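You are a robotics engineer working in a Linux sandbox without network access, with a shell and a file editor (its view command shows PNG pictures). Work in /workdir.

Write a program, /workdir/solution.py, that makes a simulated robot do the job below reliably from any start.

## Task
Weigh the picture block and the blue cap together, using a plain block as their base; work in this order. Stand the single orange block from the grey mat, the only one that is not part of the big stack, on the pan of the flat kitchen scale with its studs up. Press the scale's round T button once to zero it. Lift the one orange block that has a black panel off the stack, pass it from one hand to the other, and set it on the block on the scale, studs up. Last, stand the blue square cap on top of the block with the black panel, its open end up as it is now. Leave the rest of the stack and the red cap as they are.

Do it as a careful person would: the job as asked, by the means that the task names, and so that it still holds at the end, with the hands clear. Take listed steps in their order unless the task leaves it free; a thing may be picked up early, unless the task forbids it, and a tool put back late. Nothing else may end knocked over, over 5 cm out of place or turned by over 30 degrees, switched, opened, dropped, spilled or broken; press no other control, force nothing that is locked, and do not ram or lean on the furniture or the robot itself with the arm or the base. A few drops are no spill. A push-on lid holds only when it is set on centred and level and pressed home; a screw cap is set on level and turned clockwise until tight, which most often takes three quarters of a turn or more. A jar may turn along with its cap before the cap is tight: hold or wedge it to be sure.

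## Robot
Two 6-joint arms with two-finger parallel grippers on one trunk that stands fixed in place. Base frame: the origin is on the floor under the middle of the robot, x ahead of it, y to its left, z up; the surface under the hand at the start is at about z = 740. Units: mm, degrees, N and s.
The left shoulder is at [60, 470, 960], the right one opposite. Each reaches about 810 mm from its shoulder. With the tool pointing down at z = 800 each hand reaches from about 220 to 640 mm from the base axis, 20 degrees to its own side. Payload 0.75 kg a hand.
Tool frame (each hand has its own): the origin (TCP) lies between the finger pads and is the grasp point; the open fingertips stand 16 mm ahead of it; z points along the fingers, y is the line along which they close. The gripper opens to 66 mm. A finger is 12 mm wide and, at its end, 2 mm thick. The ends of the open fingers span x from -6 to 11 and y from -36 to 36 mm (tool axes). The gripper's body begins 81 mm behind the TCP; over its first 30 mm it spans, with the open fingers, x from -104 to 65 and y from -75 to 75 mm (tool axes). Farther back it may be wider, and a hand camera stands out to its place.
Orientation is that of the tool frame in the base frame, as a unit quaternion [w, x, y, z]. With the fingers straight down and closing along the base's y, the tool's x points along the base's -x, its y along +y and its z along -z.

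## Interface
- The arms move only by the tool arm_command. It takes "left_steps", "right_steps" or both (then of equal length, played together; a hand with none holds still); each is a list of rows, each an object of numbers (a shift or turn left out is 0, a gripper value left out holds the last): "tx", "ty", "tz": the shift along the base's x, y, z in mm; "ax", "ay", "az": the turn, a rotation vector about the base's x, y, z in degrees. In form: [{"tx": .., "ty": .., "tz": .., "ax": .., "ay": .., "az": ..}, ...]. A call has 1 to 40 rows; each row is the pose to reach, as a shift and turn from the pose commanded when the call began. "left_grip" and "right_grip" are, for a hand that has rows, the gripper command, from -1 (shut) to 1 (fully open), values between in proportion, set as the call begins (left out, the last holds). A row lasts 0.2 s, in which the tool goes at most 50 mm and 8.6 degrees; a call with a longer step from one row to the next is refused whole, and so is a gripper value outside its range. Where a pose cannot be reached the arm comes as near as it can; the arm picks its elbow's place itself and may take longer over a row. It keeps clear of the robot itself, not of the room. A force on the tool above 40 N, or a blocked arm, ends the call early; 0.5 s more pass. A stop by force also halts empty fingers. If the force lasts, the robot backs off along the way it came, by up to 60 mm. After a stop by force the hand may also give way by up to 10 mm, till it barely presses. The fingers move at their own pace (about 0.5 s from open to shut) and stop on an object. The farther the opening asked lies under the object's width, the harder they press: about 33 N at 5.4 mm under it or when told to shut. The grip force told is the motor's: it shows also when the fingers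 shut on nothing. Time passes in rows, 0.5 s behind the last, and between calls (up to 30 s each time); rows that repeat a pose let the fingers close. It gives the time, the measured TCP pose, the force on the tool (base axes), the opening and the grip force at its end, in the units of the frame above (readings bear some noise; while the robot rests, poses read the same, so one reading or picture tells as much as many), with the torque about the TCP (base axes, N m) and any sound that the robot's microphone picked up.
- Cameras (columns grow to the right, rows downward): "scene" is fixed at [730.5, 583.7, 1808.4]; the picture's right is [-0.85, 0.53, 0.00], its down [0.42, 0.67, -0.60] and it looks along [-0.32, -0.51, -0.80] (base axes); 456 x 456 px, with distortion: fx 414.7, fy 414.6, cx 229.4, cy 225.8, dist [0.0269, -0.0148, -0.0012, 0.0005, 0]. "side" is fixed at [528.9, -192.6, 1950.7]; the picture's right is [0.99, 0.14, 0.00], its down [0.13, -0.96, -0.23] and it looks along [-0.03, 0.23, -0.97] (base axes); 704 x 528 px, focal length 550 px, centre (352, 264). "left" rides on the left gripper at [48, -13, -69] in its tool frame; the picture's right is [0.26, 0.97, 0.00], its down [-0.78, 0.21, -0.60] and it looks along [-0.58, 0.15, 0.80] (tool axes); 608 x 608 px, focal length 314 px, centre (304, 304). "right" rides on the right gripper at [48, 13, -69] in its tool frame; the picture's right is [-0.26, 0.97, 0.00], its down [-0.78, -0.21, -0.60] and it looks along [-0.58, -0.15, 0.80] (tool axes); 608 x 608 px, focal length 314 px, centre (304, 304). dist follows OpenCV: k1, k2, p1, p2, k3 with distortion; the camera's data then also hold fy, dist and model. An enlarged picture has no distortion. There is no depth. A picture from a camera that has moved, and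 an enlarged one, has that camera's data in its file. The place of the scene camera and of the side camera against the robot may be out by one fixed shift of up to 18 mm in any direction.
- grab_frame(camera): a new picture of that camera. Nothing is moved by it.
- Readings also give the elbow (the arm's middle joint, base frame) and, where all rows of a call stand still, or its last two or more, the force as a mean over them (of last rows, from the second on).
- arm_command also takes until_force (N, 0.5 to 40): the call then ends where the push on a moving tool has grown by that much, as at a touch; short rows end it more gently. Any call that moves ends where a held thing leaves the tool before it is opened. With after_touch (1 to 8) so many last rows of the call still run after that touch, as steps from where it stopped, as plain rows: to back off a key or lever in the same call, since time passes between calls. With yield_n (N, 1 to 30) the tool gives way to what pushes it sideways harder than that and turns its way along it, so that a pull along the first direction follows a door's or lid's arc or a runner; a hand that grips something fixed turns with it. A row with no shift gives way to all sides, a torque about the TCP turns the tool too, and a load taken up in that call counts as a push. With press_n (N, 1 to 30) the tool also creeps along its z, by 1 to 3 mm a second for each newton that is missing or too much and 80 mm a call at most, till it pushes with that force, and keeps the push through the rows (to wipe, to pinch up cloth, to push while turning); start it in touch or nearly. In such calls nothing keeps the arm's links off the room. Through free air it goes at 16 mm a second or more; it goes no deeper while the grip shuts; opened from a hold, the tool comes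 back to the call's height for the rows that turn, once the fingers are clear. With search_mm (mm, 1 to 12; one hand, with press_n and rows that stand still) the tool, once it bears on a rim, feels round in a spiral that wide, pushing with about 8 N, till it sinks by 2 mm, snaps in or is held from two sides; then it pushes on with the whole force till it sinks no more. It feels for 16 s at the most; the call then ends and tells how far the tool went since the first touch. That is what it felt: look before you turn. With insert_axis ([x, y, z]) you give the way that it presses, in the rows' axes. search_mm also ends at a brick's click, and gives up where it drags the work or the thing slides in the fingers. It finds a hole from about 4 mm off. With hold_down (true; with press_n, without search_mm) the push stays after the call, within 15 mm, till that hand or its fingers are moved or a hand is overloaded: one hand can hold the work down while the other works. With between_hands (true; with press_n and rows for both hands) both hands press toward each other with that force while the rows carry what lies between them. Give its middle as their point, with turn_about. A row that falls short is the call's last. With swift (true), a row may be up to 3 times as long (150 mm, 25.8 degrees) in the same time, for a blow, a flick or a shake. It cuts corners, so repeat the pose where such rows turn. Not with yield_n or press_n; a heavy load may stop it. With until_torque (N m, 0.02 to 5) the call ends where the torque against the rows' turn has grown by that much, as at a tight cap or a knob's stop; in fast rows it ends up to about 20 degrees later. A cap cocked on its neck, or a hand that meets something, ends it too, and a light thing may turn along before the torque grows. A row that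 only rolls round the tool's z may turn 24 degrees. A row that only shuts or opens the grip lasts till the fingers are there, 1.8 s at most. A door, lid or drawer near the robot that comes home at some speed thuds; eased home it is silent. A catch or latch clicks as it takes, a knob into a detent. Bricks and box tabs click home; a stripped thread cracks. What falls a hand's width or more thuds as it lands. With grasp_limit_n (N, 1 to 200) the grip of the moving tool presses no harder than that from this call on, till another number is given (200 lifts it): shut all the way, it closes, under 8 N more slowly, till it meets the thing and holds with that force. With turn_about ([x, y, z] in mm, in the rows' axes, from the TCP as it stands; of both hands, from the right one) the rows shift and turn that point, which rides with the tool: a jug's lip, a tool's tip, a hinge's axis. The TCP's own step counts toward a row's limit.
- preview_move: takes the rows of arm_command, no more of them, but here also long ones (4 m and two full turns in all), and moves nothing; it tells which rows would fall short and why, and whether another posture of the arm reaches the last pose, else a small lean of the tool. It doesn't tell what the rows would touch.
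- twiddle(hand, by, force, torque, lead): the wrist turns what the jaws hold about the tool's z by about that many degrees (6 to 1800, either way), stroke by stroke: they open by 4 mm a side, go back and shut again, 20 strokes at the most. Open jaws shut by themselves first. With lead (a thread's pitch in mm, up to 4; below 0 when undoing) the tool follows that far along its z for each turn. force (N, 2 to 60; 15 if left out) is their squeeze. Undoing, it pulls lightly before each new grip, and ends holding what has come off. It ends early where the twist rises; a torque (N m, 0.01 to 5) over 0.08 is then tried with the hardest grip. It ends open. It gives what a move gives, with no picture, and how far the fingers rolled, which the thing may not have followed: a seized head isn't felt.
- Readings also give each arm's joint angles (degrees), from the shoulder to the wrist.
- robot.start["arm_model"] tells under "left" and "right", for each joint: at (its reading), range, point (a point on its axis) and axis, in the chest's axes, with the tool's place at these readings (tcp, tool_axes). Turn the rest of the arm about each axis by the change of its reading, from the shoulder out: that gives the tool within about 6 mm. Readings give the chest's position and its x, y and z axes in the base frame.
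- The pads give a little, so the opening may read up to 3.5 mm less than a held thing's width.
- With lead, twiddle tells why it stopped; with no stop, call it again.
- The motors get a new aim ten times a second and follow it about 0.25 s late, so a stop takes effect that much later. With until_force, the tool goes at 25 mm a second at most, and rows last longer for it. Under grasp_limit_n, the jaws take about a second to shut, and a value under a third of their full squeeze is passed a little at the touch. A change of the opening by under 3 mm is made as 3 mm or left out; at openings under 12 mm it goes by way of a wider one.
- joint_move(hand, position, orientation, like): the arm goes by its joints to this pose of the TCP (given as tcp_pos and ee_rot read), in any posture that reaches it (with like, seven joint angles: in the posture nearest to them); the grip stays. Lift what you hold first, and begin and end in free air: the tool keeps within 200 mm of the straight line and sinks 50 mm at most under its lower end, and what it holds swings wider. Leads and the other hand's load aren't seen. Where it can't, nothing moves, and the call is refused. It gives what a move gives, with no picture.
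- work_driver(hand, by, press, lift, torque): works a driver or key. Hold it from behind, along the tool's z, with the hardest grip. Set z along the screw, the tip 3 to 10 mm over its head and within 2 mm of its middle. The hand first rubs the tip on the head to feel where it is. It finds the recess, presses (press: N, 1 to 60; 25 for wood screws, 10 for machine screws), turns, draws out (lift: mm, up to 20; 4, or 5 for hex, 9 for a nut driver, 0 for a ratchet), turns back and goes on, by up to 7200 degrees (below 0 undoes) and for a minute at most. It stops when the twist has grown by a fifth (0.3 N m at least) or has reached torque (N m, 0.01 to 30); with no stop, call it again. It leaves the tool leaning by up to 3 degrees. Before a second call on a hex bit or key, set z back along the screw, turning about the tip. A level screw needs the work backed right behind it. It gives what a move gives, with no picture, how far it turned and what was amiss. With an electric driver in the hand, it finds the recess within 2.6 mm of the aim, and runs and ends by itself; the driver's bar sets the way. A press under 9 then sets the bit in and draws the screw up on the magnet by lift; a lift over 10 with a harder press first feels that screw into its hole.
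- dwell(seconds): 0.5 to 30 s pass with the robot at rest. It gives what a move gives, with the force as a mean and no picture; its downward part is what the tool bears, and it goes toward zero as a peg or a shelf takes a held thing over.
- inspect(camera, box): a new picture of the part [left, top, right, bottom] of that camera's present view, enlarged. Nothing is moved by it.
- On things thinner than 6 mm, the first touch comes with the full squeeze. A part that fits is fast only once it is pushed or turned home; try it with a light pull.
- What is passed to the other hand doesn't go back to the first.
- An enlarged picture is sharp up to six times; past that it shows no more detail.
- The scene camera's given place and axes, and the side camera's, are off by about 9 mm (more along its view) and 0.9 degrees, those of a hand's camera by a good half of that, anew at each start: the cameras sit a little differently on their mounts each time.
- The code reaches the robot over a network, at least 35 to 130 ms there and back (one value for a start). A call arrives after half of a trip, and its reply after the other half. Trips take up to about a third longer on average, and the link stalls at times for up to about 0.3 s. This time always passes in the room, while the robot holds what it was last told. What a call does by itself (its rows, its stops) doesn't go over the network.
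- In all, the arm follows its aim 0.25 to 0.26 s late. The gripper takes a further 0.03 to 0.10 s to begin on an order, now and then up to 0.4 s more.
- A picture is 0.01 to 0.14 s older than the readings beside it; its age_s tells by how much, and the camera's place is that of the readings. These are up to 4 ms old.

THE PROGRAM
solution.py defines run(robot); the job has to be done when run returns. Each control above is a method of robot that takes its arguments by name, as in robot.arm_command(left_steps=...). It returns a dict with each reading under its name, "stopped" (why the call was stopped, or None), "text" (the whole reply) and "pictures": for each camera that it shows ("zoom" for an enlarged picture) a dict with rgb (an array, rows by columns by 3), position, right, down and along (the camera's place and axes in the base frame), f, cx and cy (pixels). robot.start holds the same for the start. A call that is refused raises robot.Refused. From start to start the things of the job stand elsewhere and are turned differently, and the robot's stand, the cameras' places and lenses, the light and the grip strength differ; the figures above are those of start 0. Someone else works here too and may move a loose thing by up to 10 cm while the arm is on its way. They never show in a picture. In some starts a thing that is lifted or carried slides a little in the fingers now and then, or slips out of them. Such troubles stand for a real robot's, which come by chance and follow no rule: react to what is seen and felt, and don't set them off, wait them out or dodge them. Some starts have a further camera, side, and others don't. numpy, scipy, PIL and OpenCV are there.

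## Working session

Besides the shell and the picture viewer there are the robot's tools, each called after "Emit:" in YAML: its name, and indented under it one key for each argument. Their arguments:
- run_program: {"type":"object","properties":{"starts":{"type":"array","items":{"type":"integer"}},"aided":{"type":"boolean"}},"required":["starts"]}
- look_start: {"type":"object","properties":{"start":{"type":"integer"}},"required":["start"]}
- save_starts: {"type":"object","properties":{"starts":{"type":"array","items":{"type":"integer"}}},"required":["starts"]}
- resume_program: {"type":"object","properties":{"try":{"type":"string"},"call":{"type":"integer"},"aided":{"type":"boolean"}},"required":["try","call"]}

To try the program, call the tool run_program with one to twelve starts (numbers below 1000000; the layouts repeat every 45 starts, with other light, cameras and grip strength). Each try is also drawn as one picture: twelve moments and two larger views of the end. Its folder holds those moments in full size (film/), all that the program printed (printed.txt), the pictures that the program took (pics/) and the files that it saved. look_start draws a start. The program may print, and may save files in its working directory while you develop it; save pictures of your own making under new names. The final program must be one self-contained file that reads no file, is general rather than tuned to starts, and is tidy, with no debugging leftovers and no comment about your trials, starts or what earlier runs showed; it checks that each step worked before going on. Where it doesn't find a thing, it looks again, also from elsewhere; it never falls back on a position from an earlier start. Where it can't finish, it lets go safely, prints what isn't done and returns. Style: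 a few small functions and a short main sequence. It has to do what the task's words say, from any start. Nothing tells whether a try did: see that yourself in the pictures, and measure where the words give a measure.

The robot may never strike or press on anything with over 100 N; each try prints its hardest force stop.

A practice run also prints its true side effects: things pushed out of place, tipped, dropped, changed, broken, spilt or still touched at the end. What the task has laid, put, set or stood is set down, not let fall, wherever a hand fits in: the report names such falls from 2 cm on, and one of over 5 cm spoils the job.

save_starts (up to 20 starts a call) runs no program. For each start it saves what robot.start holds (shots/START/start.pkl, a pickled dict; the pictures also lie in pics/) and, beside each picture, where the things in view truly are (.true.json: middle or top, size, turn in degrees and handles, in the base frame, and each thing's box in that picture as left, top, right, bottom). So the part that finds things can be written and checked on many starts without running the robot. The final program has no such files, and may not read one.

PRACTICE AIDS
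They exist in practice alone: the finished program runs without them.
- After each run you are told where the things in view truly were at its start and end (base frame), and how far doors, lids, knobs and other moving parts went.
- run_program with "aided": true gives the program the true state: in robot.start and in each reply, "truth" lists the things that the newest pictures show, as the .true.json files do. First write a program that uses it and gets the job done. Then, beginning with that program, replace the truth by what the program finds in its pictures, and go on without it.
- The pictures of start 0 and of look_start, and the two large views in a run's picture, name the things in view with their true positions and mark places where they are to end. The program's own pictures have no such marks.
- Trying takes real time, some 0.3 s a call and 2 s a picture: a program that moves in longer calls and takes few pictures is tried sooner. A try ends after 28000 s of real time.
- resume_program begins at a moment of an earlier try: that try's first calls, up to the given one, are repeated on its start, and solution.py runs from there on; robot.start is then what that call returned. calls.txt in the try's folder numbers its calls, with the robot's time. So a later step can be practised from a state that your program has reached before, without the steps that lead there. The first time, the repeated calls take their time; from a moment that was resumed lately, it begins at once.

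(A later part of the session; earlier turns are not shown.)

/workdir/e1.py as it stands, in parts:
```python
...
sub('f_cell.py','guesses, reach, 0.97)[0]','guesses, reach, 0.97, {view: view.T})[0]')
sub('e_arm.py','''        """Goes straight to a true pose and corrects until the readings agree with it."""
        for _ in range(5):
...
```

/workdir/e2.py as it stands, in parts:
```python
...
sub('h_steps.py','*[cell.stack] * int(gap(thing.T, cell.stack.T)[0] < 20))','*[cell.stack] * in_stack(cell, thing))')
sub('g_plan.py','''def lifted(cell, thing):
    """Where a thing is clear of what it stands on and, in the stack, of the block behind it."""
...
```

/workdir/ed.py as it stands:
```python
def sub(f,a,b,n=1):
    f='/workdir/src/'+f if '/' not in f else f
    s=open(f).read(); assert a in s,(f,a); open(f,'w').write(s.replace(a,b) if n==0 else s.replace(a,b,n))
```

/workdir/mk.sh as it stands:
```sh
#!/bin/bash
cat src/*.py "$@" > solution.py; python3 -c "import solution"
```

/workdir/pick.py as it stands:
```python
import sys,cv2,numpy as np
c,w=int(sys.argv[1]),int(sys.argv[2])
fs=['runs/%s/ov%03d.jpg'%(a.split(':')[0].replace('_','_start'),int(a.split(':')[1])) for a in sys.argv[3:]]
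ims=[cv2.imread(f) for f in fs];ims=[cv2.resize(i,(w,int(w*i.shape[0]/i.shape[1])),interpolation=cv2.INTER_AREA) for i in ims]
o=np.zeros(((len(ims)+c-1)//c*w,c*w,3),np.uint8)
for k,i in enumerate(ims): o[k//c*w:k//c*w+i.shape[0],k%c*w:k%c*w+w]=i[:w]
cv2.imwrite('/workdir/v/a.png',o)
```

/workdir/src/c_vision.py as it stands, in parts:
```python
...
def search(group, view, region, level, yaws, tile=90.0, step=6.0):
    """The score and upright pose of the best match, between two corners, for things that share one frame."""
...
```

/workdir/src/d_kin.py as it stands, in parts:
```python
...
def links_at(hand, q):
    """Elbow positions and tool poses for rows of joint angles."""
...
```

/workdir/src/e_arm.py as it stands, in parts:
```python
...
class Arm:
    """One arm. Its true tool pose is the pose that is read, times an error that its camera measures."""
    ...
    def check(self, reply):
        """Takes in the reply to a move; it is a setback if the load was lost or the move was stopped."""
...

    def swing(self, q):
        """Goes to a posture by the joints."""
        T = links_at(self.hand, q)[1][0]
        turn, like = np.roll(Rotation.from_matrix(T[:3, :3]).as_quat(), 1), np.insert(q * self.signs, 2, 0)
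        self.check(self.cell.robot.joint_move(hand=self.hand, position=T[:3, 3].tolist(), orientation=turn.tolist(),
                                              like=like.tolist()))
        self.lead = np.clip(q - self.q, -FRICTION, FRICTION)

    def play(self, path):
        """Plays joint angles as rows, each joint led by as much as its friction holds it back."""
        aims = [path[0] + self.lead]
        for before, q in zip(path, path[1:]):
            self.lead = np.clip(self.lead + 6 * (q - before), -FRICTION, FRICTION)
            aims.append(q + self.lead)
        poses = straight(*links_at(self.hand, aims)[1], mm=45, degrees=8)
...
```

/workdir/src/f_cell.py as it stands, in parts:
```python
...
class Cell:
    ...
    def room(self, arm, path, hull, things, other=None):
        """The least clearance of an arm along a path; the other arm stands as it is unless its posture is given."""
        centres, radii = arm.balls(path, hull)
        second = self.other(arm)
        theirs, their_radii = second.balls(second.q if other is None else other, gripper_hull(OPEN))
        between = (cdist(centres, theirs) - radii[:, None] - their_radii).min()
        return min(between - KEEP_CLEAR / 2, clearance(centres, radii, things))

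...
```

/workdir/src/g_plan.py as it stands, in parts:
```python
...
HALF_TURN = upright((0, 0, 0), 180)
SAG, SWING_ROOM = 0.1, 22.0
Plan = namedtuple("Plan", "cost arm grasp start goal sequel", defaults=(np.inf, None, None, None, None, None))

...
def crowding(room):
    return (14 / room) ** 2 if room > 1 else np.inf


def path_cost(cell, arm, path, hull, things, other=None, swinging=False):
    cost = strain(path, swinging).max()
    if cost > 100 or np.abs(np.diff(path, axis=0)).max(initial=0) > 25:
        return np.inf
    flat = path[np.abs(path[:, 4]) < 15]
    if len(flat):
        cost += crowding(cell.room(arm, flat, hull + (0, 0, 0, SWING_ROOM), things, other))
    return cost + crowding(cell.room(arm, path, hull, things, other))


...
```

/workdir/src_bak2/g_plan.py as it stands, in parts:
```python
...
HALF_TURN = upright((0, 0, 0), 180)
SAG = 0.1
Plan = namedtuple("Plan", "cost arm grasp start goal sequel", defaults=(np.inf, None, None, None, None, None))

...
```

```bash
cd /workdir && cat > x_e1.py <<'EOF'
def run(robot):
    signs=np.array([-1,1,1,-1,1,-1])
    q0=np.array([-27.4,23.8,84.6,48.9,11.2,142.1]);end=np.array([-45.4,21.8,107.1,88.6,-23.6,112.1])
    def go(q,tag,like=True):
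        T=links_at('left',q)[1][0]
        turn=np.roll(Rotation.from_matrix(T[:3,:3]).as_quat(),1)
        kw=dict(like=np.insert(q*signs,2,0).tolist()) if like else {}
        try:
            a=robot.joint_move(hand='left',position=T[:3,3].tolist(),orientation=turn.tolist(),**kw)
            if tag: print(tag,'ok',np.round(q),np.round(T[:3,3]),np.round(np.delete(a['left_joint angles'],2)*signs),a['time'])
            return True
        except robot.Refused as e:
            print(tag,'refused',np.round(q),np.round(T[:3,3]),e);return False
    q7=q0+.75*(end-q0)
    for j,d in ((0,0),(0,-5),(0,-10),(1,-3),(1,-6),(1,-10),(2,-8),(4,8),(3,-15),(5,15)):
        q=q7.copy();q[j]+=d
        if go(q,(j,d)): go(q0,'')
EOF
./mk.sh x_e1.py
```

```text
(no output)
```

Emit:
resume_program:
  try: "044_start115"
  call: 201
  aided: true

```text
start 115: the program ran to its end; ended at 245 s after 12 calls; force stops 0; side effects: star blockf2 is still touched; picture: runs/047_start115/film.png
truly, at the start (base frame, mm): block middle [619.0, -177.0, 803.0], turned -137.0 degrees; scale pan top [398.0, 267.0, 758.0], turned -90.0 degrees; scale tare button middle [294.0, 212.0, 759.0], slid to -0.0 (shut 0.0, open 2.0); star block middle [744.0, 383.0, 962.0], turned -93.0 degrees; cap marker middle [257.0, 87.0, 787.0], turned -178.0 degrees
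truly, at the end (base frame, mm): block middle [416.0, 241.0, 821.0], turned 170.0 degrees; scale tare button middle [294.0, 212.0, 759.0], slid to -0.0 (shut 0.0, open 2.0); star block middle [689.0, 194.0, 966.0], turned -114.0 degrees; cap marker middle [257.0, 87.0, 787.0], turned -178.0 degrees; block middle [740.0, 383.0, 860.0], turned -93.0 degrees; block middle [747.0, 486.0, 962.0], turned -93.0 degrees; block middle [748.0, 485.0, 860.0], turned -93.0 degrees; scale middle [380.0, 267.0, 749.0], turned -90.0 degrees; block middle [948.0, 373.0, 860.0], turned -93.0 degrees; block middle [752.0, 589.0, 962.0], turned -93.0 degrees; block middle [752.0, 589.0, 860.0], turned -93.0 degrees; cap marker middle [390.0, 487.0, 787.0], turned -90.0 degrees; block middle [953.0, 477.0, 860.0], turned -93.0 degrees
truly, parts that move: scale tare button slides from 0 (shut) to 2 (open) mm: -0 at the start, -0 to -0 on the way, -0 at the end
(0, 0) refused [-41.  22. 101.  79. -15. 120.] [469.  49. 949.] it found no way there; nothing moved
(0, -5) refused [-46.  22. 101.  79. -15. 120.] [431.  15. 949.] it found no way there; nothing moved
(0, -10) refused [-51.  22. 101.  79. -15. 120.] [390. -15. 949.] it found no way there; nothing moved
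(1, -3) refused [-41.  19. 101.  79. -15. 120.] [469.  49. 980.] it found no way there; nothing moved
(1, -6) refused [-41.  16. 101.  79. -15. 120.] [ 467.   51. 1010.] it found no way there; nothing moved
(1, -10) refused [-41.  12. 101.  79. -15. 120.] [ 463.   54. 1051.] it found no way there; nothing moved
(2, -8) refused [-41.  22.  93.  79. -15. 120.] [ 494.   28. 1010.] it found no way there; nothing moved
(4, 8) ok [-41.  22. 101.  79.  -7. 120.] [487.  69. 942.] [-41.  24. 101.  80.  -7. 118.] 241.5
(3, -15) ok [-41.  22. 101.  64. -15. 120.] [477.  48. 960.] [-41.  24. 101.  65. -14. 119.] 244.1
(5, 15) refused [-41.  22. 101.  79. -15. 135.] [469.  49. 949.] it found no way there; nothing moved
```

```bash
cd /workdir && cat > e3.py <<'EOF'
from ed import sub
sub('g_plan.py','''    flat = path[np.abs(path[:, 4]) < 15]
    if len(flat):
        cost += crowding(cell.room(arm, flat, hull + (0, 0, 0, SWING_ROOM), things, other))
''','')
sub('g_plan.py','SAG, SWING_ROOM = 0.1, 22.0\n','SAG = 0.1\n')
sub('e_arm.py','''    def swing(self, q):
        """Goes to a posture by the joints."""
''','''    def swing(self, q, splits=2):
        """Goes to a posture by the joints, in shorter moves if the robot finds no way at once."""
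''')
sub('e_arm.py','''        self.check(self.cell.robot.joint_move(hand=self.hand, position=T[:3, 3].tolist(), orientation=turn.tolist(),
                                              like=like.tolist()))
''','''        try:
            self.check(self.cell.robot.joint_move(hand=self.hand, position=T[:3, 3].tolist(),
                                                  orientation=turn.tolist(), like=like.tolist()))
        except self.cell.robot.Refused:
            note("REFUSED", self.hand, splits, self.q, q)
            if not splits:
                raise
            for part in (0.35 * self.q + 0.65 * q, q):
                self.swing(part, splits - 1)
''')
EOF
python3 e3.py; cat > x_e1.py <<'EOF'
def note(*a): print(*[np.round(x) if isinstance(x,np.ndarray) else x for x in a])
def run(robot):
    class C: pass
    c=C();c.robot=robot;c.readings=robot.start;c.clicks=0
    Arm.find_mount=lambda s,p:None
    robot.start['pictures'].setdefault('left',None)
    a=Arm(c,'left')
    q0=np.array([-27.4,23.8,84.6,48.9,11.2,142.1]);end=np.array([-45.4,21.8,107.1,88.6,-23.6,112.1])
    for q in (q0+.7*(end-q0),q0+.7*(end-q0)+(0,-4,0,20,0,-20),q0+.7*(end-q0)+(0,-4,0,35,0,-35)):
        a.swing(q);note('at',q,a.q);a.swing(q0);note('back',a.q)
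EOF
./mk.sh x_e1.py
```

```text
(no output)
```

Emit:
resume_program:
  try: "044_start115"
  call: 201
  aided: true

```text
start 115: the program ran to its end; ended at 257 s after 22 calls; force stops 0; side effects: star blockf2 is still touched; picture: runs/048_start115/film.png
truly, at the start (base frame, mm): block middle [619.0, -177.0, 803.0], turned -137.0 degrees; scale pan top [398.0, 267.0, 758.0], turned -90.0 degrees; scale tare button middle [294.0, 212.0, 759.0], slid to -0.0 (shut 0.0, open 2.0); star block middle [744.0, 383.0, 962.0], turned -93.0 degrees; cap marker middle [257.0, 87.0, 787.0], turned -178.0 degrees
truly, at the end (base frame, mm): block middle [411.0, 245.0, 821.0], turned 168.0 degrees; scale tare button middle [294.0, 212.0, 759.0], slid to -0.0 (shut 0.0, open 2.0); star block middle [684.0, 199.0, 958.0], turned -114.0 degrees; cap marker middle [257.0, 87.0, 787.0], turned -178.0 degrees; block middle [740.0, 383.0, 860.0], turned -93.0 degrees; block middle [747.0, 486.0, 962.0], turned -93.0 degrees; block middle [748.0, 485.0, 860.0], turned -93.0 degrees; scale middle [380.0, 267.0, 749.0], turned -90.0 degrees; block middle [948.0, 373.0, 860.0], turned -93.0 degrees; block middle [752.0, 589.0, 962.0], turned -93.0 degrees; block middle [752.0, 589.0, 860.0], turned -93.0 degrees; cap marker middle [390.0, 487.0, 787.0], turned -90.0 degrees; block middle [953.0, 477.0, 860.0], turned -93.0 degrees
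truly, parts that move: scale tare button slides from 0 (shut) to 2 (open) mm: -0 at the start, -0 to -0 on the way, -0 at the end
REFUSED left 2 [-27.  24.  85.  48.  11. 143.] [-40.  22. 100.  77. -13. 121.]
at [-40.  22. 100.  77. -13. 121.] [-40.  24. 100.  75. -13. 123.]
REFUSED left 2 [-40.  24. 100.  75. -13. 123.] [-27.  24.  85.  49.  11. 142.]
back [-28.  24.  86.  49.  11. 142.]
REFUSED left 2 [-28.  24.  86.  49.  11. 142.] [-40.  18. 100.  97. -13. 101.]
at [-40.  18. 100.  97. -13. 101.] [-40.  21. 101.  95. -13. 103.]
REFUSED left 2 [-40.  21. 101.  95. -13. 103.] [-27.  24.  85.  49.  11. 142.]
back [-28.  24.  86.  50.  11. 141.]
REFUSED left 2 [-28.  24.  86.  50.  11. 141.] [-40.  18. 100. 112. -13.  86.]
REFUSED left 1 [-28.  24.  86.  50.  11. 141.] [-36.  21.  95.  90.  -5. 105.]
at [-40.  18. 100. 112. -13.  86.] [-40.  21. 100. 111. -13.  87.]
REFUSED left 2 [-40.  21. 100. 111. -13.  87.] [-27.  24.  85.  49.  11. 142.]
REFUSED left 1 [-40.  21. 100. 111. -13.  87.] [-32.  23.  90.  71.   3. 123.]
back [-27.  24.  86.  49.  11. 142.]
```

```bash
cd /workdir && ./mk.sh x_dev.py
```

```text
(no output)
```

Emit:
run_program:
  starts: [12,13,28,70,115,25,0,4]
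  aided: true

```text
start 12: the program ran to its end; ended at 302 s after 277 calls; force stops 0; side effects: none; picture: runs/049_start12/film.png
truly, at the start (base frame, mm): block middle [666.0, -207.0, 803.0], turned 88.0 degrees; scale pan top [316.0, 50.0, 758.0], turned -90.0 degrees; star block middle [744.0, 283.0, 962.0], turned -93.0 degrees; cap marker middle [306.0, -272.0, 787.0], turned 85.0 degrees; cap marker middle [308.0, 270.0, 787.0], turned -90.0 degrees
truly, at the end (base frame, mm): block middle [331.0, 63.0, 821.0], turned 40.0 degrees; scale tare button middle [212.0, -5.0, 759.0], slid to -0.0 (shut 0.0, open 2.0); star block middle [331.0, 62.0, 923.0], turned -140.0 degrees; cap marker middle [330.0, 60.0, 1034.0], turned 39.0 degrees
truly, parts that move: scale tare button slides from 0 (shut) to 2 (open) mm: -0 at the start, -0 to 2 on the way, -0 at the end
Setback: the blue cap is not where it was

start 13: the program ran to its end; ended at 330 s after 301 calls; force stops 0; side effects: none; picture: runs/049_start13/film.png
truly, at the start (base frame, mm): block middle [624.0, -221.0, 803.0], turned 109.0 degrees; scale pan top [398.0, 178.0, 758.0], turned -90.0 degrees; scale tare button middle [294.0, 123.0, 759.0], slid to -0.0 (shut 0.0, open 2.0); star block middle [744.0, 233.0, 962.0], turned -93.0 degrees; cap marker middle [388.0, -22.0, 787.0], turned -20.0 degrees
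truly, at the end (base frame, mm): block middle [406.0, 179.0, 821.0], turned -179.0 degrees; scale tare button middle [294.0, 123.0, 759.0], slid to -0.0 (shut 0.0, open 2.0); star block middle [404.0, 176.0, 923.0], turned -179.0 degrees; cap marker middle [404.0, 176.0, 1034.0], turned -74.0 degrees
truly, parts that move: scale tare button slides from 0 (shut) to 2 (open) mm: -0 at the start, -0 to 2 on the way, -0 at the end

start 28: the program ran to its end; ended at 350 s after 310 calls; force stops 0; side effects: none; picture: runs/049_start28/film.png
truly, at the start (base frame, mm): block middle [652.0, -217.0, 803.0], turned -23.0 degrees; scale pan top [355.0, 150.0, 758.0], turned -90.0 degrees; scale tare button middle [251.0, 95.0, 759.0], slid to -0.0 (shut 0.0, open 2.0); star block middle [744.0, 383.0, 962.0], turned -93.0 degrees; cap marker middle [260.0, -171.0, 787.0], turned 162.0 degrees
truly, at the end (base frame, mm): block middle [362.0, 148.0, 821.0], turned 30.0 degrees; scale tare button middle [251.0, 95.0, 759.0], slid to -0.0 (shut 0.0, open 2.0); star block middle [363.0, 147.0, 923.0], turned -149.0 degrees; cap marker middle [359.0, 149.0, 1034.0], turned 167.0 degrees
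truly, parts that move: scale tare button slides from 0 (shut) to 2 (open) mm: -0 at the start, -0 to 2 on the way, -0 at the end

start 70: the program ran to its end; ended at 443 s after 444 calls; force stops 0; side effects: none; picture: runs/049_start70/film.png
truly, at the start (base frame, mm): block middle [619.0, -177.0, 803.0], turned -137.0 degrees; scale pan top [398.0, 267.0, 758.0], turned -90.0 degrees; scale tare button middle [294.0, 212.0, 759.0], slid to -0.0 (shut 0.0, open 2.0); star block middle [744.0, 383.0, 962.0], turned -93.0 degrees; cap marker middle [257.0, 87.0, 787.0], turned -178.0 degrees
truly, at the end (base frame, mm): block middle [417.0, 240.0, 821.0], turned 170.0 degrees; scale tare button middle [294.0, 212.0, 759.0], slid to -0.0 (shut 0.0, open 2.0); star block middle [417.0, 238.0, 923.0], turned 170.0 degrees; cap marker middle [414.0, 240.0, 1034.0], turned -177.0 degrees
truly, parts that move: scale tare button slides from 0 (shut) to 2 (open) mm: -0 at the start, -0 to 2 on the way, -0 at the end
Setback: the plain block slipped out of the right hand
Setback: the picture block slipped out of the left hand

start 115: the program ran to its end; ended at 331 s after 349 calls; force stops 0; side effects: none; picture: runs/049_start115/film.png
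truly, at the start (base frame, mm): block middle [619.0, -177.0, 803.0], turned -137.0 degrees; scale pan top [398.0, 267.0, 758.0], turned -90.0 degrees; scale tare button middle [294.0, 212.0, 759.0], slid to -0.0 (shut 0.0, open 2.0); star block middle [744.0, 383.0, 962.0], turned -93.0 degrees; cap marker middle [257.0, 87.0, 787.0], turned -178.0 degrees
truly, at the end (base frame, mm): block middle [415.0, 241.0, 821.0], turned 170.0 degrees; scale tare button middle [294.0, 212.0, 759.0], slid to -0.0 (shut 0.0, open 2.0); star block middle [414.0, 240.0, 923.0], turned 170.0 degrees; cap marker middle [413.0, 242.0, 1034.0], turned -173.0 degrees
truly, parts that move: scale tare button slides from 0 (shut) to 2 (open) mm: -0 at the start, -0 to 2 on the way, -0 at the end

start 25: the program ran to its end; ended at 605 s after 266 calls; force stops 0; side effects: star blockf2 tipped; star blockf2 was dropped, not set down; star block was let fall 23 cm into its place; picture: runs/049_start25/film.png
truly, at the start (base frame, mm): block middle [619.0, -177.0, 803.0], turned -137.0 degrees; scale pan top [398.0, 267.0, 758.0], turned -90.0 degrees; scale tare button middle [294.0, 212.0, 759.0], slid to -0.0 (shut 0.0, open 2.0); star block middle [744.0, 383.0, 962.0], turned -93.0 degrees; cap marker middle [257.0, 87.0, 787.0], turned -178.0 degrees
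truly, at the end (base frame, mm): block middle [417.0, 242.0, 821.0], turned 161.0 degrees; scale tare button middle [294.0, 214.0, 759.0], slid to -0.0 (shut 0.0, open 2.0); star block middle [765.0, 205.0, 802.0], turned 68.0 degrees; cap marker middle [257.0, 87.0, 787.0], turned -178.0 degrees
truly, parts that move: scale tare button slides from 0 (shut) to 2 (open) mm: -0 at the start, -0 to 1.3 on the way, -0 at the end
Setback: the picture block slipped out of the left hand
Setback: not found standing: picture block
Setback: not found standing: picture block
CRASH ck, true_brief(cell.robot))
    ~~~~^^^^^^^^^^^^^^^^^^^^^^^^^^^^^^^^^^^^^^^^^^^^
  File "solution.py", line 1639, in note
    if 'slipped' not in _seen[-1] and _seen.count(_seen[-1])>=3: raise Enough()
                                                                 ^^^^^^^^^^^^^^
<run_path>.Enough

start 0: the program ran to its end; ended at 360 s after 318 calls; force stops 0; side effects: none; picture: runs/049_start0/film.png
truly, at the start (base frame, mm): block middle [675.0, -210.0, 803.0], turned 135.0 degrees; scale pan top [398.0, -30.0, 758.0], turned -90.0 degrees; scale tare button middle [294.0, -85.0, 759.0], slid to -0.0 (shut 0.0, open 2.0); star block middle [744.0, 233.0, 962.0], turned -93.0 degrees; cap marker middle [350.0, -236.0, 787.0], turned 116.0 degrees
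truly, at the end (base frame, mm): block middle [410.0, -29.0, 821.0], turned -171.0 degrees; scale tare button middle [294.0, -85.0, 759.0], slid to -0.0 (shut 0.0, open 2.0); star block middle [411.0, -30.0, 923.0], turned -171.0 degrees; cap marker middle [410.0, -28.0, 1034.0], turned 85.0 degrees
truly, parts that move: scale tare button slides from 0 (shut) to 2 (open) mm: -0 at the start, -0 to 2 on the way, -0 at the end
Setback: the picture block slipped out of the left hand
Setback: the picture block slipped out of the left hand

start 4: the program ran to its end; ended at 287 s after 237 calls; force stops 0; side effects: none; picture: runs/049_start4/film.png
truly, at the start (base frame, mm): block middle [561.0, -322.0, 803.0], turned -10.0 degrees; scale pan top [348.0, -105.0, 758.0], turned -90.0 degrees; scale tare button middle [244.0, -160.0, 759.0], slid to -0.0 (shut 0.0, open 2.0); star block middle [694.0, 183.0, 962.0], turned -93.0 degrees; cap marker middle [382.0, -435.0, 787.0], turned 63.0 degrees
truly, at the end (base frame, mm): block middle [357.0, -104.0, 821.0], turned 10.0 degrees; scale tare button middle [244.0, -160.0, 759.0], slid to -0.0 (shut 0.0, open 2.0); star block middle [358.0, -105.0, 923.0], turned -169.0 degrees; cap marker middle [355.0, -108.0, 1034.0], turned 87.0 degrees
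truly, parts that move: scale tare button slides from 0 (shut) to 2 (open) mm: -0 at the start, -0 to 2 on the way, -0 at the end
```

```bash
cd /workdir; grep -v "^ \|^$\|Traceback\|^During" runs/049_start25/log.txt | cut -c1-250 | sed -n '/STEP passing/,$p' | head -12; grep -h "BLOCKED\|REFUSED" runs/049*/log.txt | cut -c1-200; for s in 12 13 28 70 115 25 0 4; do echo == $s; grep -B3 -A1 " lost " runs/049_start$s/log.txt | cut -c1-230; done
```

```text
175.4 STEP passing the picture block on to the plain block
175.4 plan picture block 11.95 left [-10.1   6.4  89.5  13.   30.  164.3] [ 470. -110.  805.] False
175.4 travel left (35 35 35 35) 35
181.6 locate picture block (0.93 0.93 0.93 0.93 0.93 0.93 0.93)
181.6 sight #45 picture block 0.93 99 [ 4.3 13.5 -0.2 -2.8 -1.3  2. ]
185.6 locate picture block (0.84 0.83 0.60 0.35 0.83 0.90 0.72)
185.6 sight #46 picture block 0.84 99 [ 1.9  6.9 -1.8 -1.8  0.3 -0.2]
192.2 gripped 53.10 28.80 [ 0.7  0.3 -5.1 -0.2 -0.5  0.3] [ 0.7  0.1 -5.5 -0.3 -0.5  0.1]
196.4 carry 2.83 [-16.6  24.7  67.   22.2  36.5 158.3] [-47.9  36.3  80.2 119.3 -23.4  79.4] 0.42 z [233 207  89 119 119  89]
197.5 lost picture block [749.4 344.6 975.2] 0.00 53.10 stopped in row 1 (left hand): the held thing left the tool; the commanded pose is now the measured one
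197.5 SETBACK the picture block slipped out of the left hand ((block (417.00 242.00 821.00) 161.00 0) (star block (765.00 206.00 802.00) 68.00 137) (cap marker (257.00 87.00 787.00) -178.00 0) (block (747.00 486.00 962.00) -93.00 0) (block (743.00 38
198.8 travel left (35 35 35 35) 35
143.4 BLOCKED left 2.19 [ 0.9 -3.1  4.  -0.9 -0.4 -0.1] (-4.40 7.00 1.60)
210.9 BLOCKED right 6.78 [ 2.1 -0.3  6.3  0.  -1.  -0.5] (17.70 5.20 -6.50)
246.1 BLOCKED right 3.86 [-2.   1.3 -6.  -0.4 -0.   0.2] (-12.10 -19.00 1.50)
138.2 BLOCKED left 2.88 [-0.5 -2.  -4.7  0.3  0.6 -0.4] (-11.50 9.40 0.50)
421.2 BLOCKED left 3.46 [-0.  -1.8 -5.   0.3  0.8  0.1] (8.90 -6.30 0.70)
== 12
== 13
== 28
== 70
 43.9 locate plain block (1.00)
 43.9 sight #6 plain block 1.00 99 [1.8 1.3 0.2 0.  0.4 0.6]
 52.6 gripped 52.60 30.70 [-0.  -0.5 -4.4  0.   0.1 -0.3] [ 0.7 -1.3 -5.4  0.1 -0.1 -0.3]
 55.3 lost plain block [ 618.8 -179.   773.6] 0.00 52.60 stopped in row 6 (right hand): the held thing left the tool; the commanded pose is now the measured one
 55.3 SETBACK the plain block slipped out of the right hand ((block (622.00 -185.00 803.00) -136.00 0) (star block (744.00 383.00 962.00) -93.00 0) (cap marker (257.00 87.00 787.00) -178.00 0))
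--
247.4 watch #51 picture block (0.94) [-10.5   2.9  -7.9   2.1   5.7  -0.9] 1.75
247.4 truth picture block (728.00 192.00 894.00) -101.00 tilt 1 | est [724.4 197.3 895. ] -10.74 1.75
247.4 carry 2.01 [-29.5  37.5  75.1  62.9  20.5 112.3] [-47.3  38.4  79.2 102.4 -23.   93.3] 0.17 z [ 91  94 101 100  92  78  64]
251.4 lost picture block [598.2 -38.1 825.3] 0.00 53.30 stopped (left hand): the held thing left the tool; the commanded pose is now the measured one
251.4 SETBACK the picture block slipped out of the left hand ((block (417.00 239.00 821.00) 170.00 0) (star block (618.00 -22.00 803.00) -142.00 0) (cap marker (257.00 87.00 787.00) -178.00 0) (scale (380.00 267.00 749.00) -90.00 
== 115
== 25
185.6 sight #46 picture block 0.84 99 [ 1.9  6.9 -1.8 -1.8  0.3 -0.2]
192.2 gripped 53.10 28.80 [ 0.7  0.3 -5.1 -0.2 -0.5  0.3] [ 0.7  0.1 -5.5 -0.3 -0.5  0.1]
196.4 carry 2.83 [-16.6  24.7  67.   22.2  36.5 158.3] [-47.9  36.3  80.2 119.3 -23.4  79.4] 0.42 z [233 207  89 119 119  89]
197.5 lost picture block [749.4 344.6 975.2] 0.00 53.10 stopped in row 1 (left hand): the held thing left the tool; the commanded pose is now the measured one
197.5 SETBACK the picture block slipped out of the left hand ((block (417.00 242.00 821.00) 161.00 0) (star block (765.00 206.00 802.00) 68.00 137) (cap marker (257.00 87.00 787.00) -178.00 0) (block (747.00 486.00 962.00) -93.00 
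== 0
164.8 watch #29 picture block (0.91) [ 0.4  0.4 -0.1  1.   0.2  0.9] 5.49
164.8 truth picture block (742.00 145.00 1034.00) -101.00 tilt 5 | est [ 749.4  148.2 1035.5] -11.64 5.49
164.8 carry 4.81 [-30.4  33.6  64.8  62.1  21.1 110. ] [-30.9  38.   77.   96.1 -40.3  96.7] 0.63 z [232 229 218 197 168 135 109]
169.1 lost picture block [697.3  29.6 926.2] 0.00 52.70 stopped (left hand): the held thing left the tool; the commanded pose is now the measured one
169.1 SETBACK the picture block slipped out of the left hand ((block (410.00 -28.00 821.00) -171.00 0) (star block (691.00 20.00 803.00) -135.00 0) (cap marker (350.00 -236.00 787.00) 116.00 0) (block (743.00 231.00 860.00) -93.00
--
198.7 locate picture block (0.97 0.97 0.97 0.97 0.97 0.97 0.97)
198.7 sight #33 picture block 0.97 99 [-6.3 -0.6 -3.1  0.  -1.4  0.4]
207.5 gripped 52.70 32.90 [ 0.4 -1.4 -3.8 -0.2 -0.5  0.1] [ 1.5 -0.9 -3.8 -0.7 -0.5  0.2]
211.4 lost picture block [699.8  21.2 797.2] 0.00 52.70 stopped in row 2 (left hand): the held thing left the tool; the commanded pose is now the measured one
211.4 SETBACK the picture block slipped out of the left hand ((block (410.00 -28.00 821.00) -171.00 0) (star block (682.00 34.00 803.00) -134.00 0) (cap marker (350.00 -236.00 787.00) 116.00 0) (block (743.00 231.00 860.00) -93.00
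== 4
```

```bash
cd /workdir && for f in runs/0[2-4]*/log.txt; do grep -H -B6 " lost " $f | awk -v f=$f '/gripped/{g=$1; sub(/.*txt-/,"",g)} / lost /{t=$0; sub(/.*txt:/,"",t); print f, "grip", g, "|", substr(t,1,95)}'; done | sed 's/runs\///;s/\/log.txt//' | cut -c1-150; ls runs | grep -c start
```

```text
025_start0 grip 415.2 | 417.8 lost plain block [ 685.8 -205.6  787.2] 0.00 51.80 stopped in row 1 (right hand): the hel
026_start12 grip 150.0 | 157.6 lost picture block [ 700.2   38.2 1028.4] 0.00 51.40 stopped (left hand): the held thing 
026_start19 grip  |  47.4 lost plain block [ 633.1 -185.8  822.5] 0.00 52.30 stopped in row 5 (right hand): the hel
041_start28 grip  |  54.8 lost plain block [ 637.7 -202.3  803. ] 0.00 51.80 None
041_start28 grip  |  84.6 lost plain block [ 629.6 -207.5  764. ] 0.00 51.50 stopped in row 5 (right hand): the hel
041_start28 grip 199.8 | 207.0 lost picture block [716.8 272.7 980.1] 0.00 52.20 None
041_start29 grip  |  56.7 lost plain block [ 549.3 -272.9  905.2] 0.00 52.40 None
041_start48 grip  |  46.7 lost plain block [ 540.  -173.3  807.5] 0.00 51.10 None
041_start48 grip 160.9 | 164.3 lost picture block [699.1 192.6 975.2] 0.00 51.70 stopped in row 4 (left hand): the held 
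041_start48 grip 214.6 | 223.5 lost picture block [539.3 -31.2 922.7] 0.00 51.50 None
041_start57 grip  |  53.6 lost plain block [ 529.6 -100.   818.1] 0.00 51.60 None
041_start57 grip 160.3 | 168.4 lost picture block [ 750.3  148.  1011.5] 0.00 51.60 None
041_start62 grip  |  47.1 lost plain block [ 539.3 -315.7  803.8] 0.00 53.20 None
041_start62 grip  |  76.2 lost plain block [ 506.7 -243.5  804.1] 0.00 53.20 stopped in row 8 (right hand): the hel
041_start62 grip 199.5 | 211.7 lost picture block [ 678.2   -8.6 1025.3] 0.00 51.50 None
041_start63 grip  |  58.2 lost plain block [ 650.9 -125.6  811.4] 0.00 52.40 None
041_start63 grip 178.5 | 186.3 lost picture block [747.  192.6 973.9] 0.00 51.40 None
043_start70 grip  |  55.3 lost plain block [ 614.4 -175.2  772.9] 0.00 51.10 stopped in row 6 (right hand): the hel
044_start12 grip 143.0 | 148.1 lost picture block [740.3 225.1 979. ] 0.00 51.20 stopped in row 1 (left hand): the held 
044_start13 grip 176.1 | 187.6 lost picture block [ 583.6 -133.   849.4] 0.00 52.40 stopped (left hand): the held thing 
044_start25 grip 195.2 | 209.0 lost picture block [716.5 125.7 840.5] 0.00 52.20 stopped in row 8 (left hand): the held 
044_start70 grip 106.5 | 108.8 lost plain block [401.2   1.3 777.3] 0.00 51.50 stopped in row 6 (left hand): the held th
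049_start0 grip 158.0 | 169.1 lost picture block [697.3  29.6 926.2] 0.00 52.70 stopped (left hand): the held thing lef
049_start0 grip 207.5 | 211.4 lost picture block [699.8  21.2 797.2] 0.00 52.70 stopped in row 2 (left hand): the held 
049_start25 grip 192.2 | 197.5 lost picture block [749.4 344.6 975.2] 0.00 53.10 stopped in row 1 (left hand): the held 
049_start70 grip  |  55.3 lost plain block [ 618.8 -179.   773.6] 0.00 52.60 stopped in row 6 (right hand): the hel
049_start70 grip 236.6 | 251.4 lost picture block [598.2 -38.1 825.3] 0.00 53.30 stopped (left hand): the held thing lef
138
```

```bash
cd /workdir && grep -h "SETBACK.*slipped" runs/0[2-4]*/log.txt | python3 -c "
import sys,re
for l in sys.stdin:
    n='star block' if 'picture' in l else 'block'
    m=re.search(r'\(%s \(([^)]*)\) (\S+) (\S+?)\)'%n,l)
    print(l[:55],m and m.groups())
"; python3 pick.py 2 600 049_25:46 2>/dev/null; ls runs/049_start25/film
```

```text
 64.3 SETBACK the plain block slipped out of the right  ('590.00 -89.00 803.00', '-150.00', '0')
136.8 SETBACK the plain block slipped out of the left h ('585.00 -82.00 803.00', '-150.00', '0')
 43.9 SETBACK the plain block slipped out of the right  ('661.00 -224.00 803.00', '135.00', '0')
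 87.9 SETBACK the plain block slipped out of the right  ('652.00 -242.00 807.00', '138.00', '4')
206.7 SETBACK the picture block slipped out of the left ('746.00 235.00 962.00', '-92.00', '0')
 38.8 SETBACK the plain block slipped out of the right  ('633.00 -266.00 803.00', '84.00', '0')
 41.6 SETBACK the plain block slipped out of the right  ('556.00 -338.00 803.00', '-5.00', '0')
157.6 SETBACK the picture block slipped out of the left ('706.00 -33.00 790.00', '89.00', '90')
 47.4 SETBACK the plain block slipped out of the right  ('616.00 -209.00 803.00', '-20.00', '0')
 54.8 SETBACK the plain block slipped out of the right  ('630.00 -190.00 803.00', '-21.00', '0')
 84.6 SETBACK the plain block slipped out of the right  ('627.00 -195.00 803.00', '-21.00', '0')
207.0 SETBACK the picture block slipped out of the left ('756.00 51.00 790.00', '117.00', '90')
 56.7 SETBACK the plain block slipped out of the right  ('656.00 -282.00 790.00', '165.00', '90')
 46.7 SETBACK the plain block slipped out of the right  ('533.00 -181.00 803.00', '-43.00', '0')
164.3 SETBACK the picture block slipped out of the left ('694.00 235.00 962.00', '-93.00', '0')
223.5 SETBACK the picture block slipped out of the left ('493.00 29.00 813.00', '-141.00', '12')
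 53.6 SETBACK the plain block slipped out of the right  ('519.00 -83.00 803.00', '67.00', '0')
168.4 SETBACK the picture block slipped out of the left ('710.00 43.00 790.00', '72.00', '90')
 47.1 SETBACK the plain block slipped out of the right  ('525.00 -309.00 803.00', '-62.00', '0')
 76.2 SETBACK the plain block slipped out of the right  ('480.00 -266.00 803.00', '-50.00', '0')
211.7 SETBACK the picture block slipped out of the left ('674.00 44.00 790.00', '85.00', '90')
 58.2 SETBACK the plain block slipped out of the right  ('644.00 -138.00 803.00', '-41.00', '0')
186.3 SETBACK the picture block slipped out of the left ('728.00 136.00 790.00', '91.00', '90')
 55.3 SETBACK the plain block slipped out of the right  ('617.00 -179.00 803.00', '-136.00', '0')
148.1 SETBACK the picture block slipped out of the left ('707.00 -136.00 790.00', '71.00', '90')
187.6 SETBACK the picture block slipped out of the left ('630.00 -90.00 803.00', '-170.00', '0')
209.0 SETBACK the picture block slipped out of the left ('711.00 152.00 803.00', '-107.00', '0')
108.8 SETBACK the plain block slipped out of the left h ('403.00 -2.00 803.00', '180.00', '0')
169.1 SETBACK the picture block slipped out of the left ('691.00 20.00 803.00', '-135.00', '0')
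211.4 SETBACK the picture block slipped out of the left ('682.00 34.00 803.00', '-134.00', '0')
197.5 SETBACK the picture block slipped out of the left ('765.00 206.00 802.00', '68.00', '137')
 55.3 SETBACK the plain block slipped out of the right  ('622.00 -185.00 803.00', '-136.00', '0')
251.4 SETBACK the picture block slipped out of the left ('618.00 -22.00 803.00', '-142.00', '0')
00_0s.png
01_22s.png
02_55s.png
03_84s.png
04_106s.png
05_133s.png
06_155s.png
07_186s.png
08_254s.png
09_356s.png
10_469s.png
11_605s.png
```

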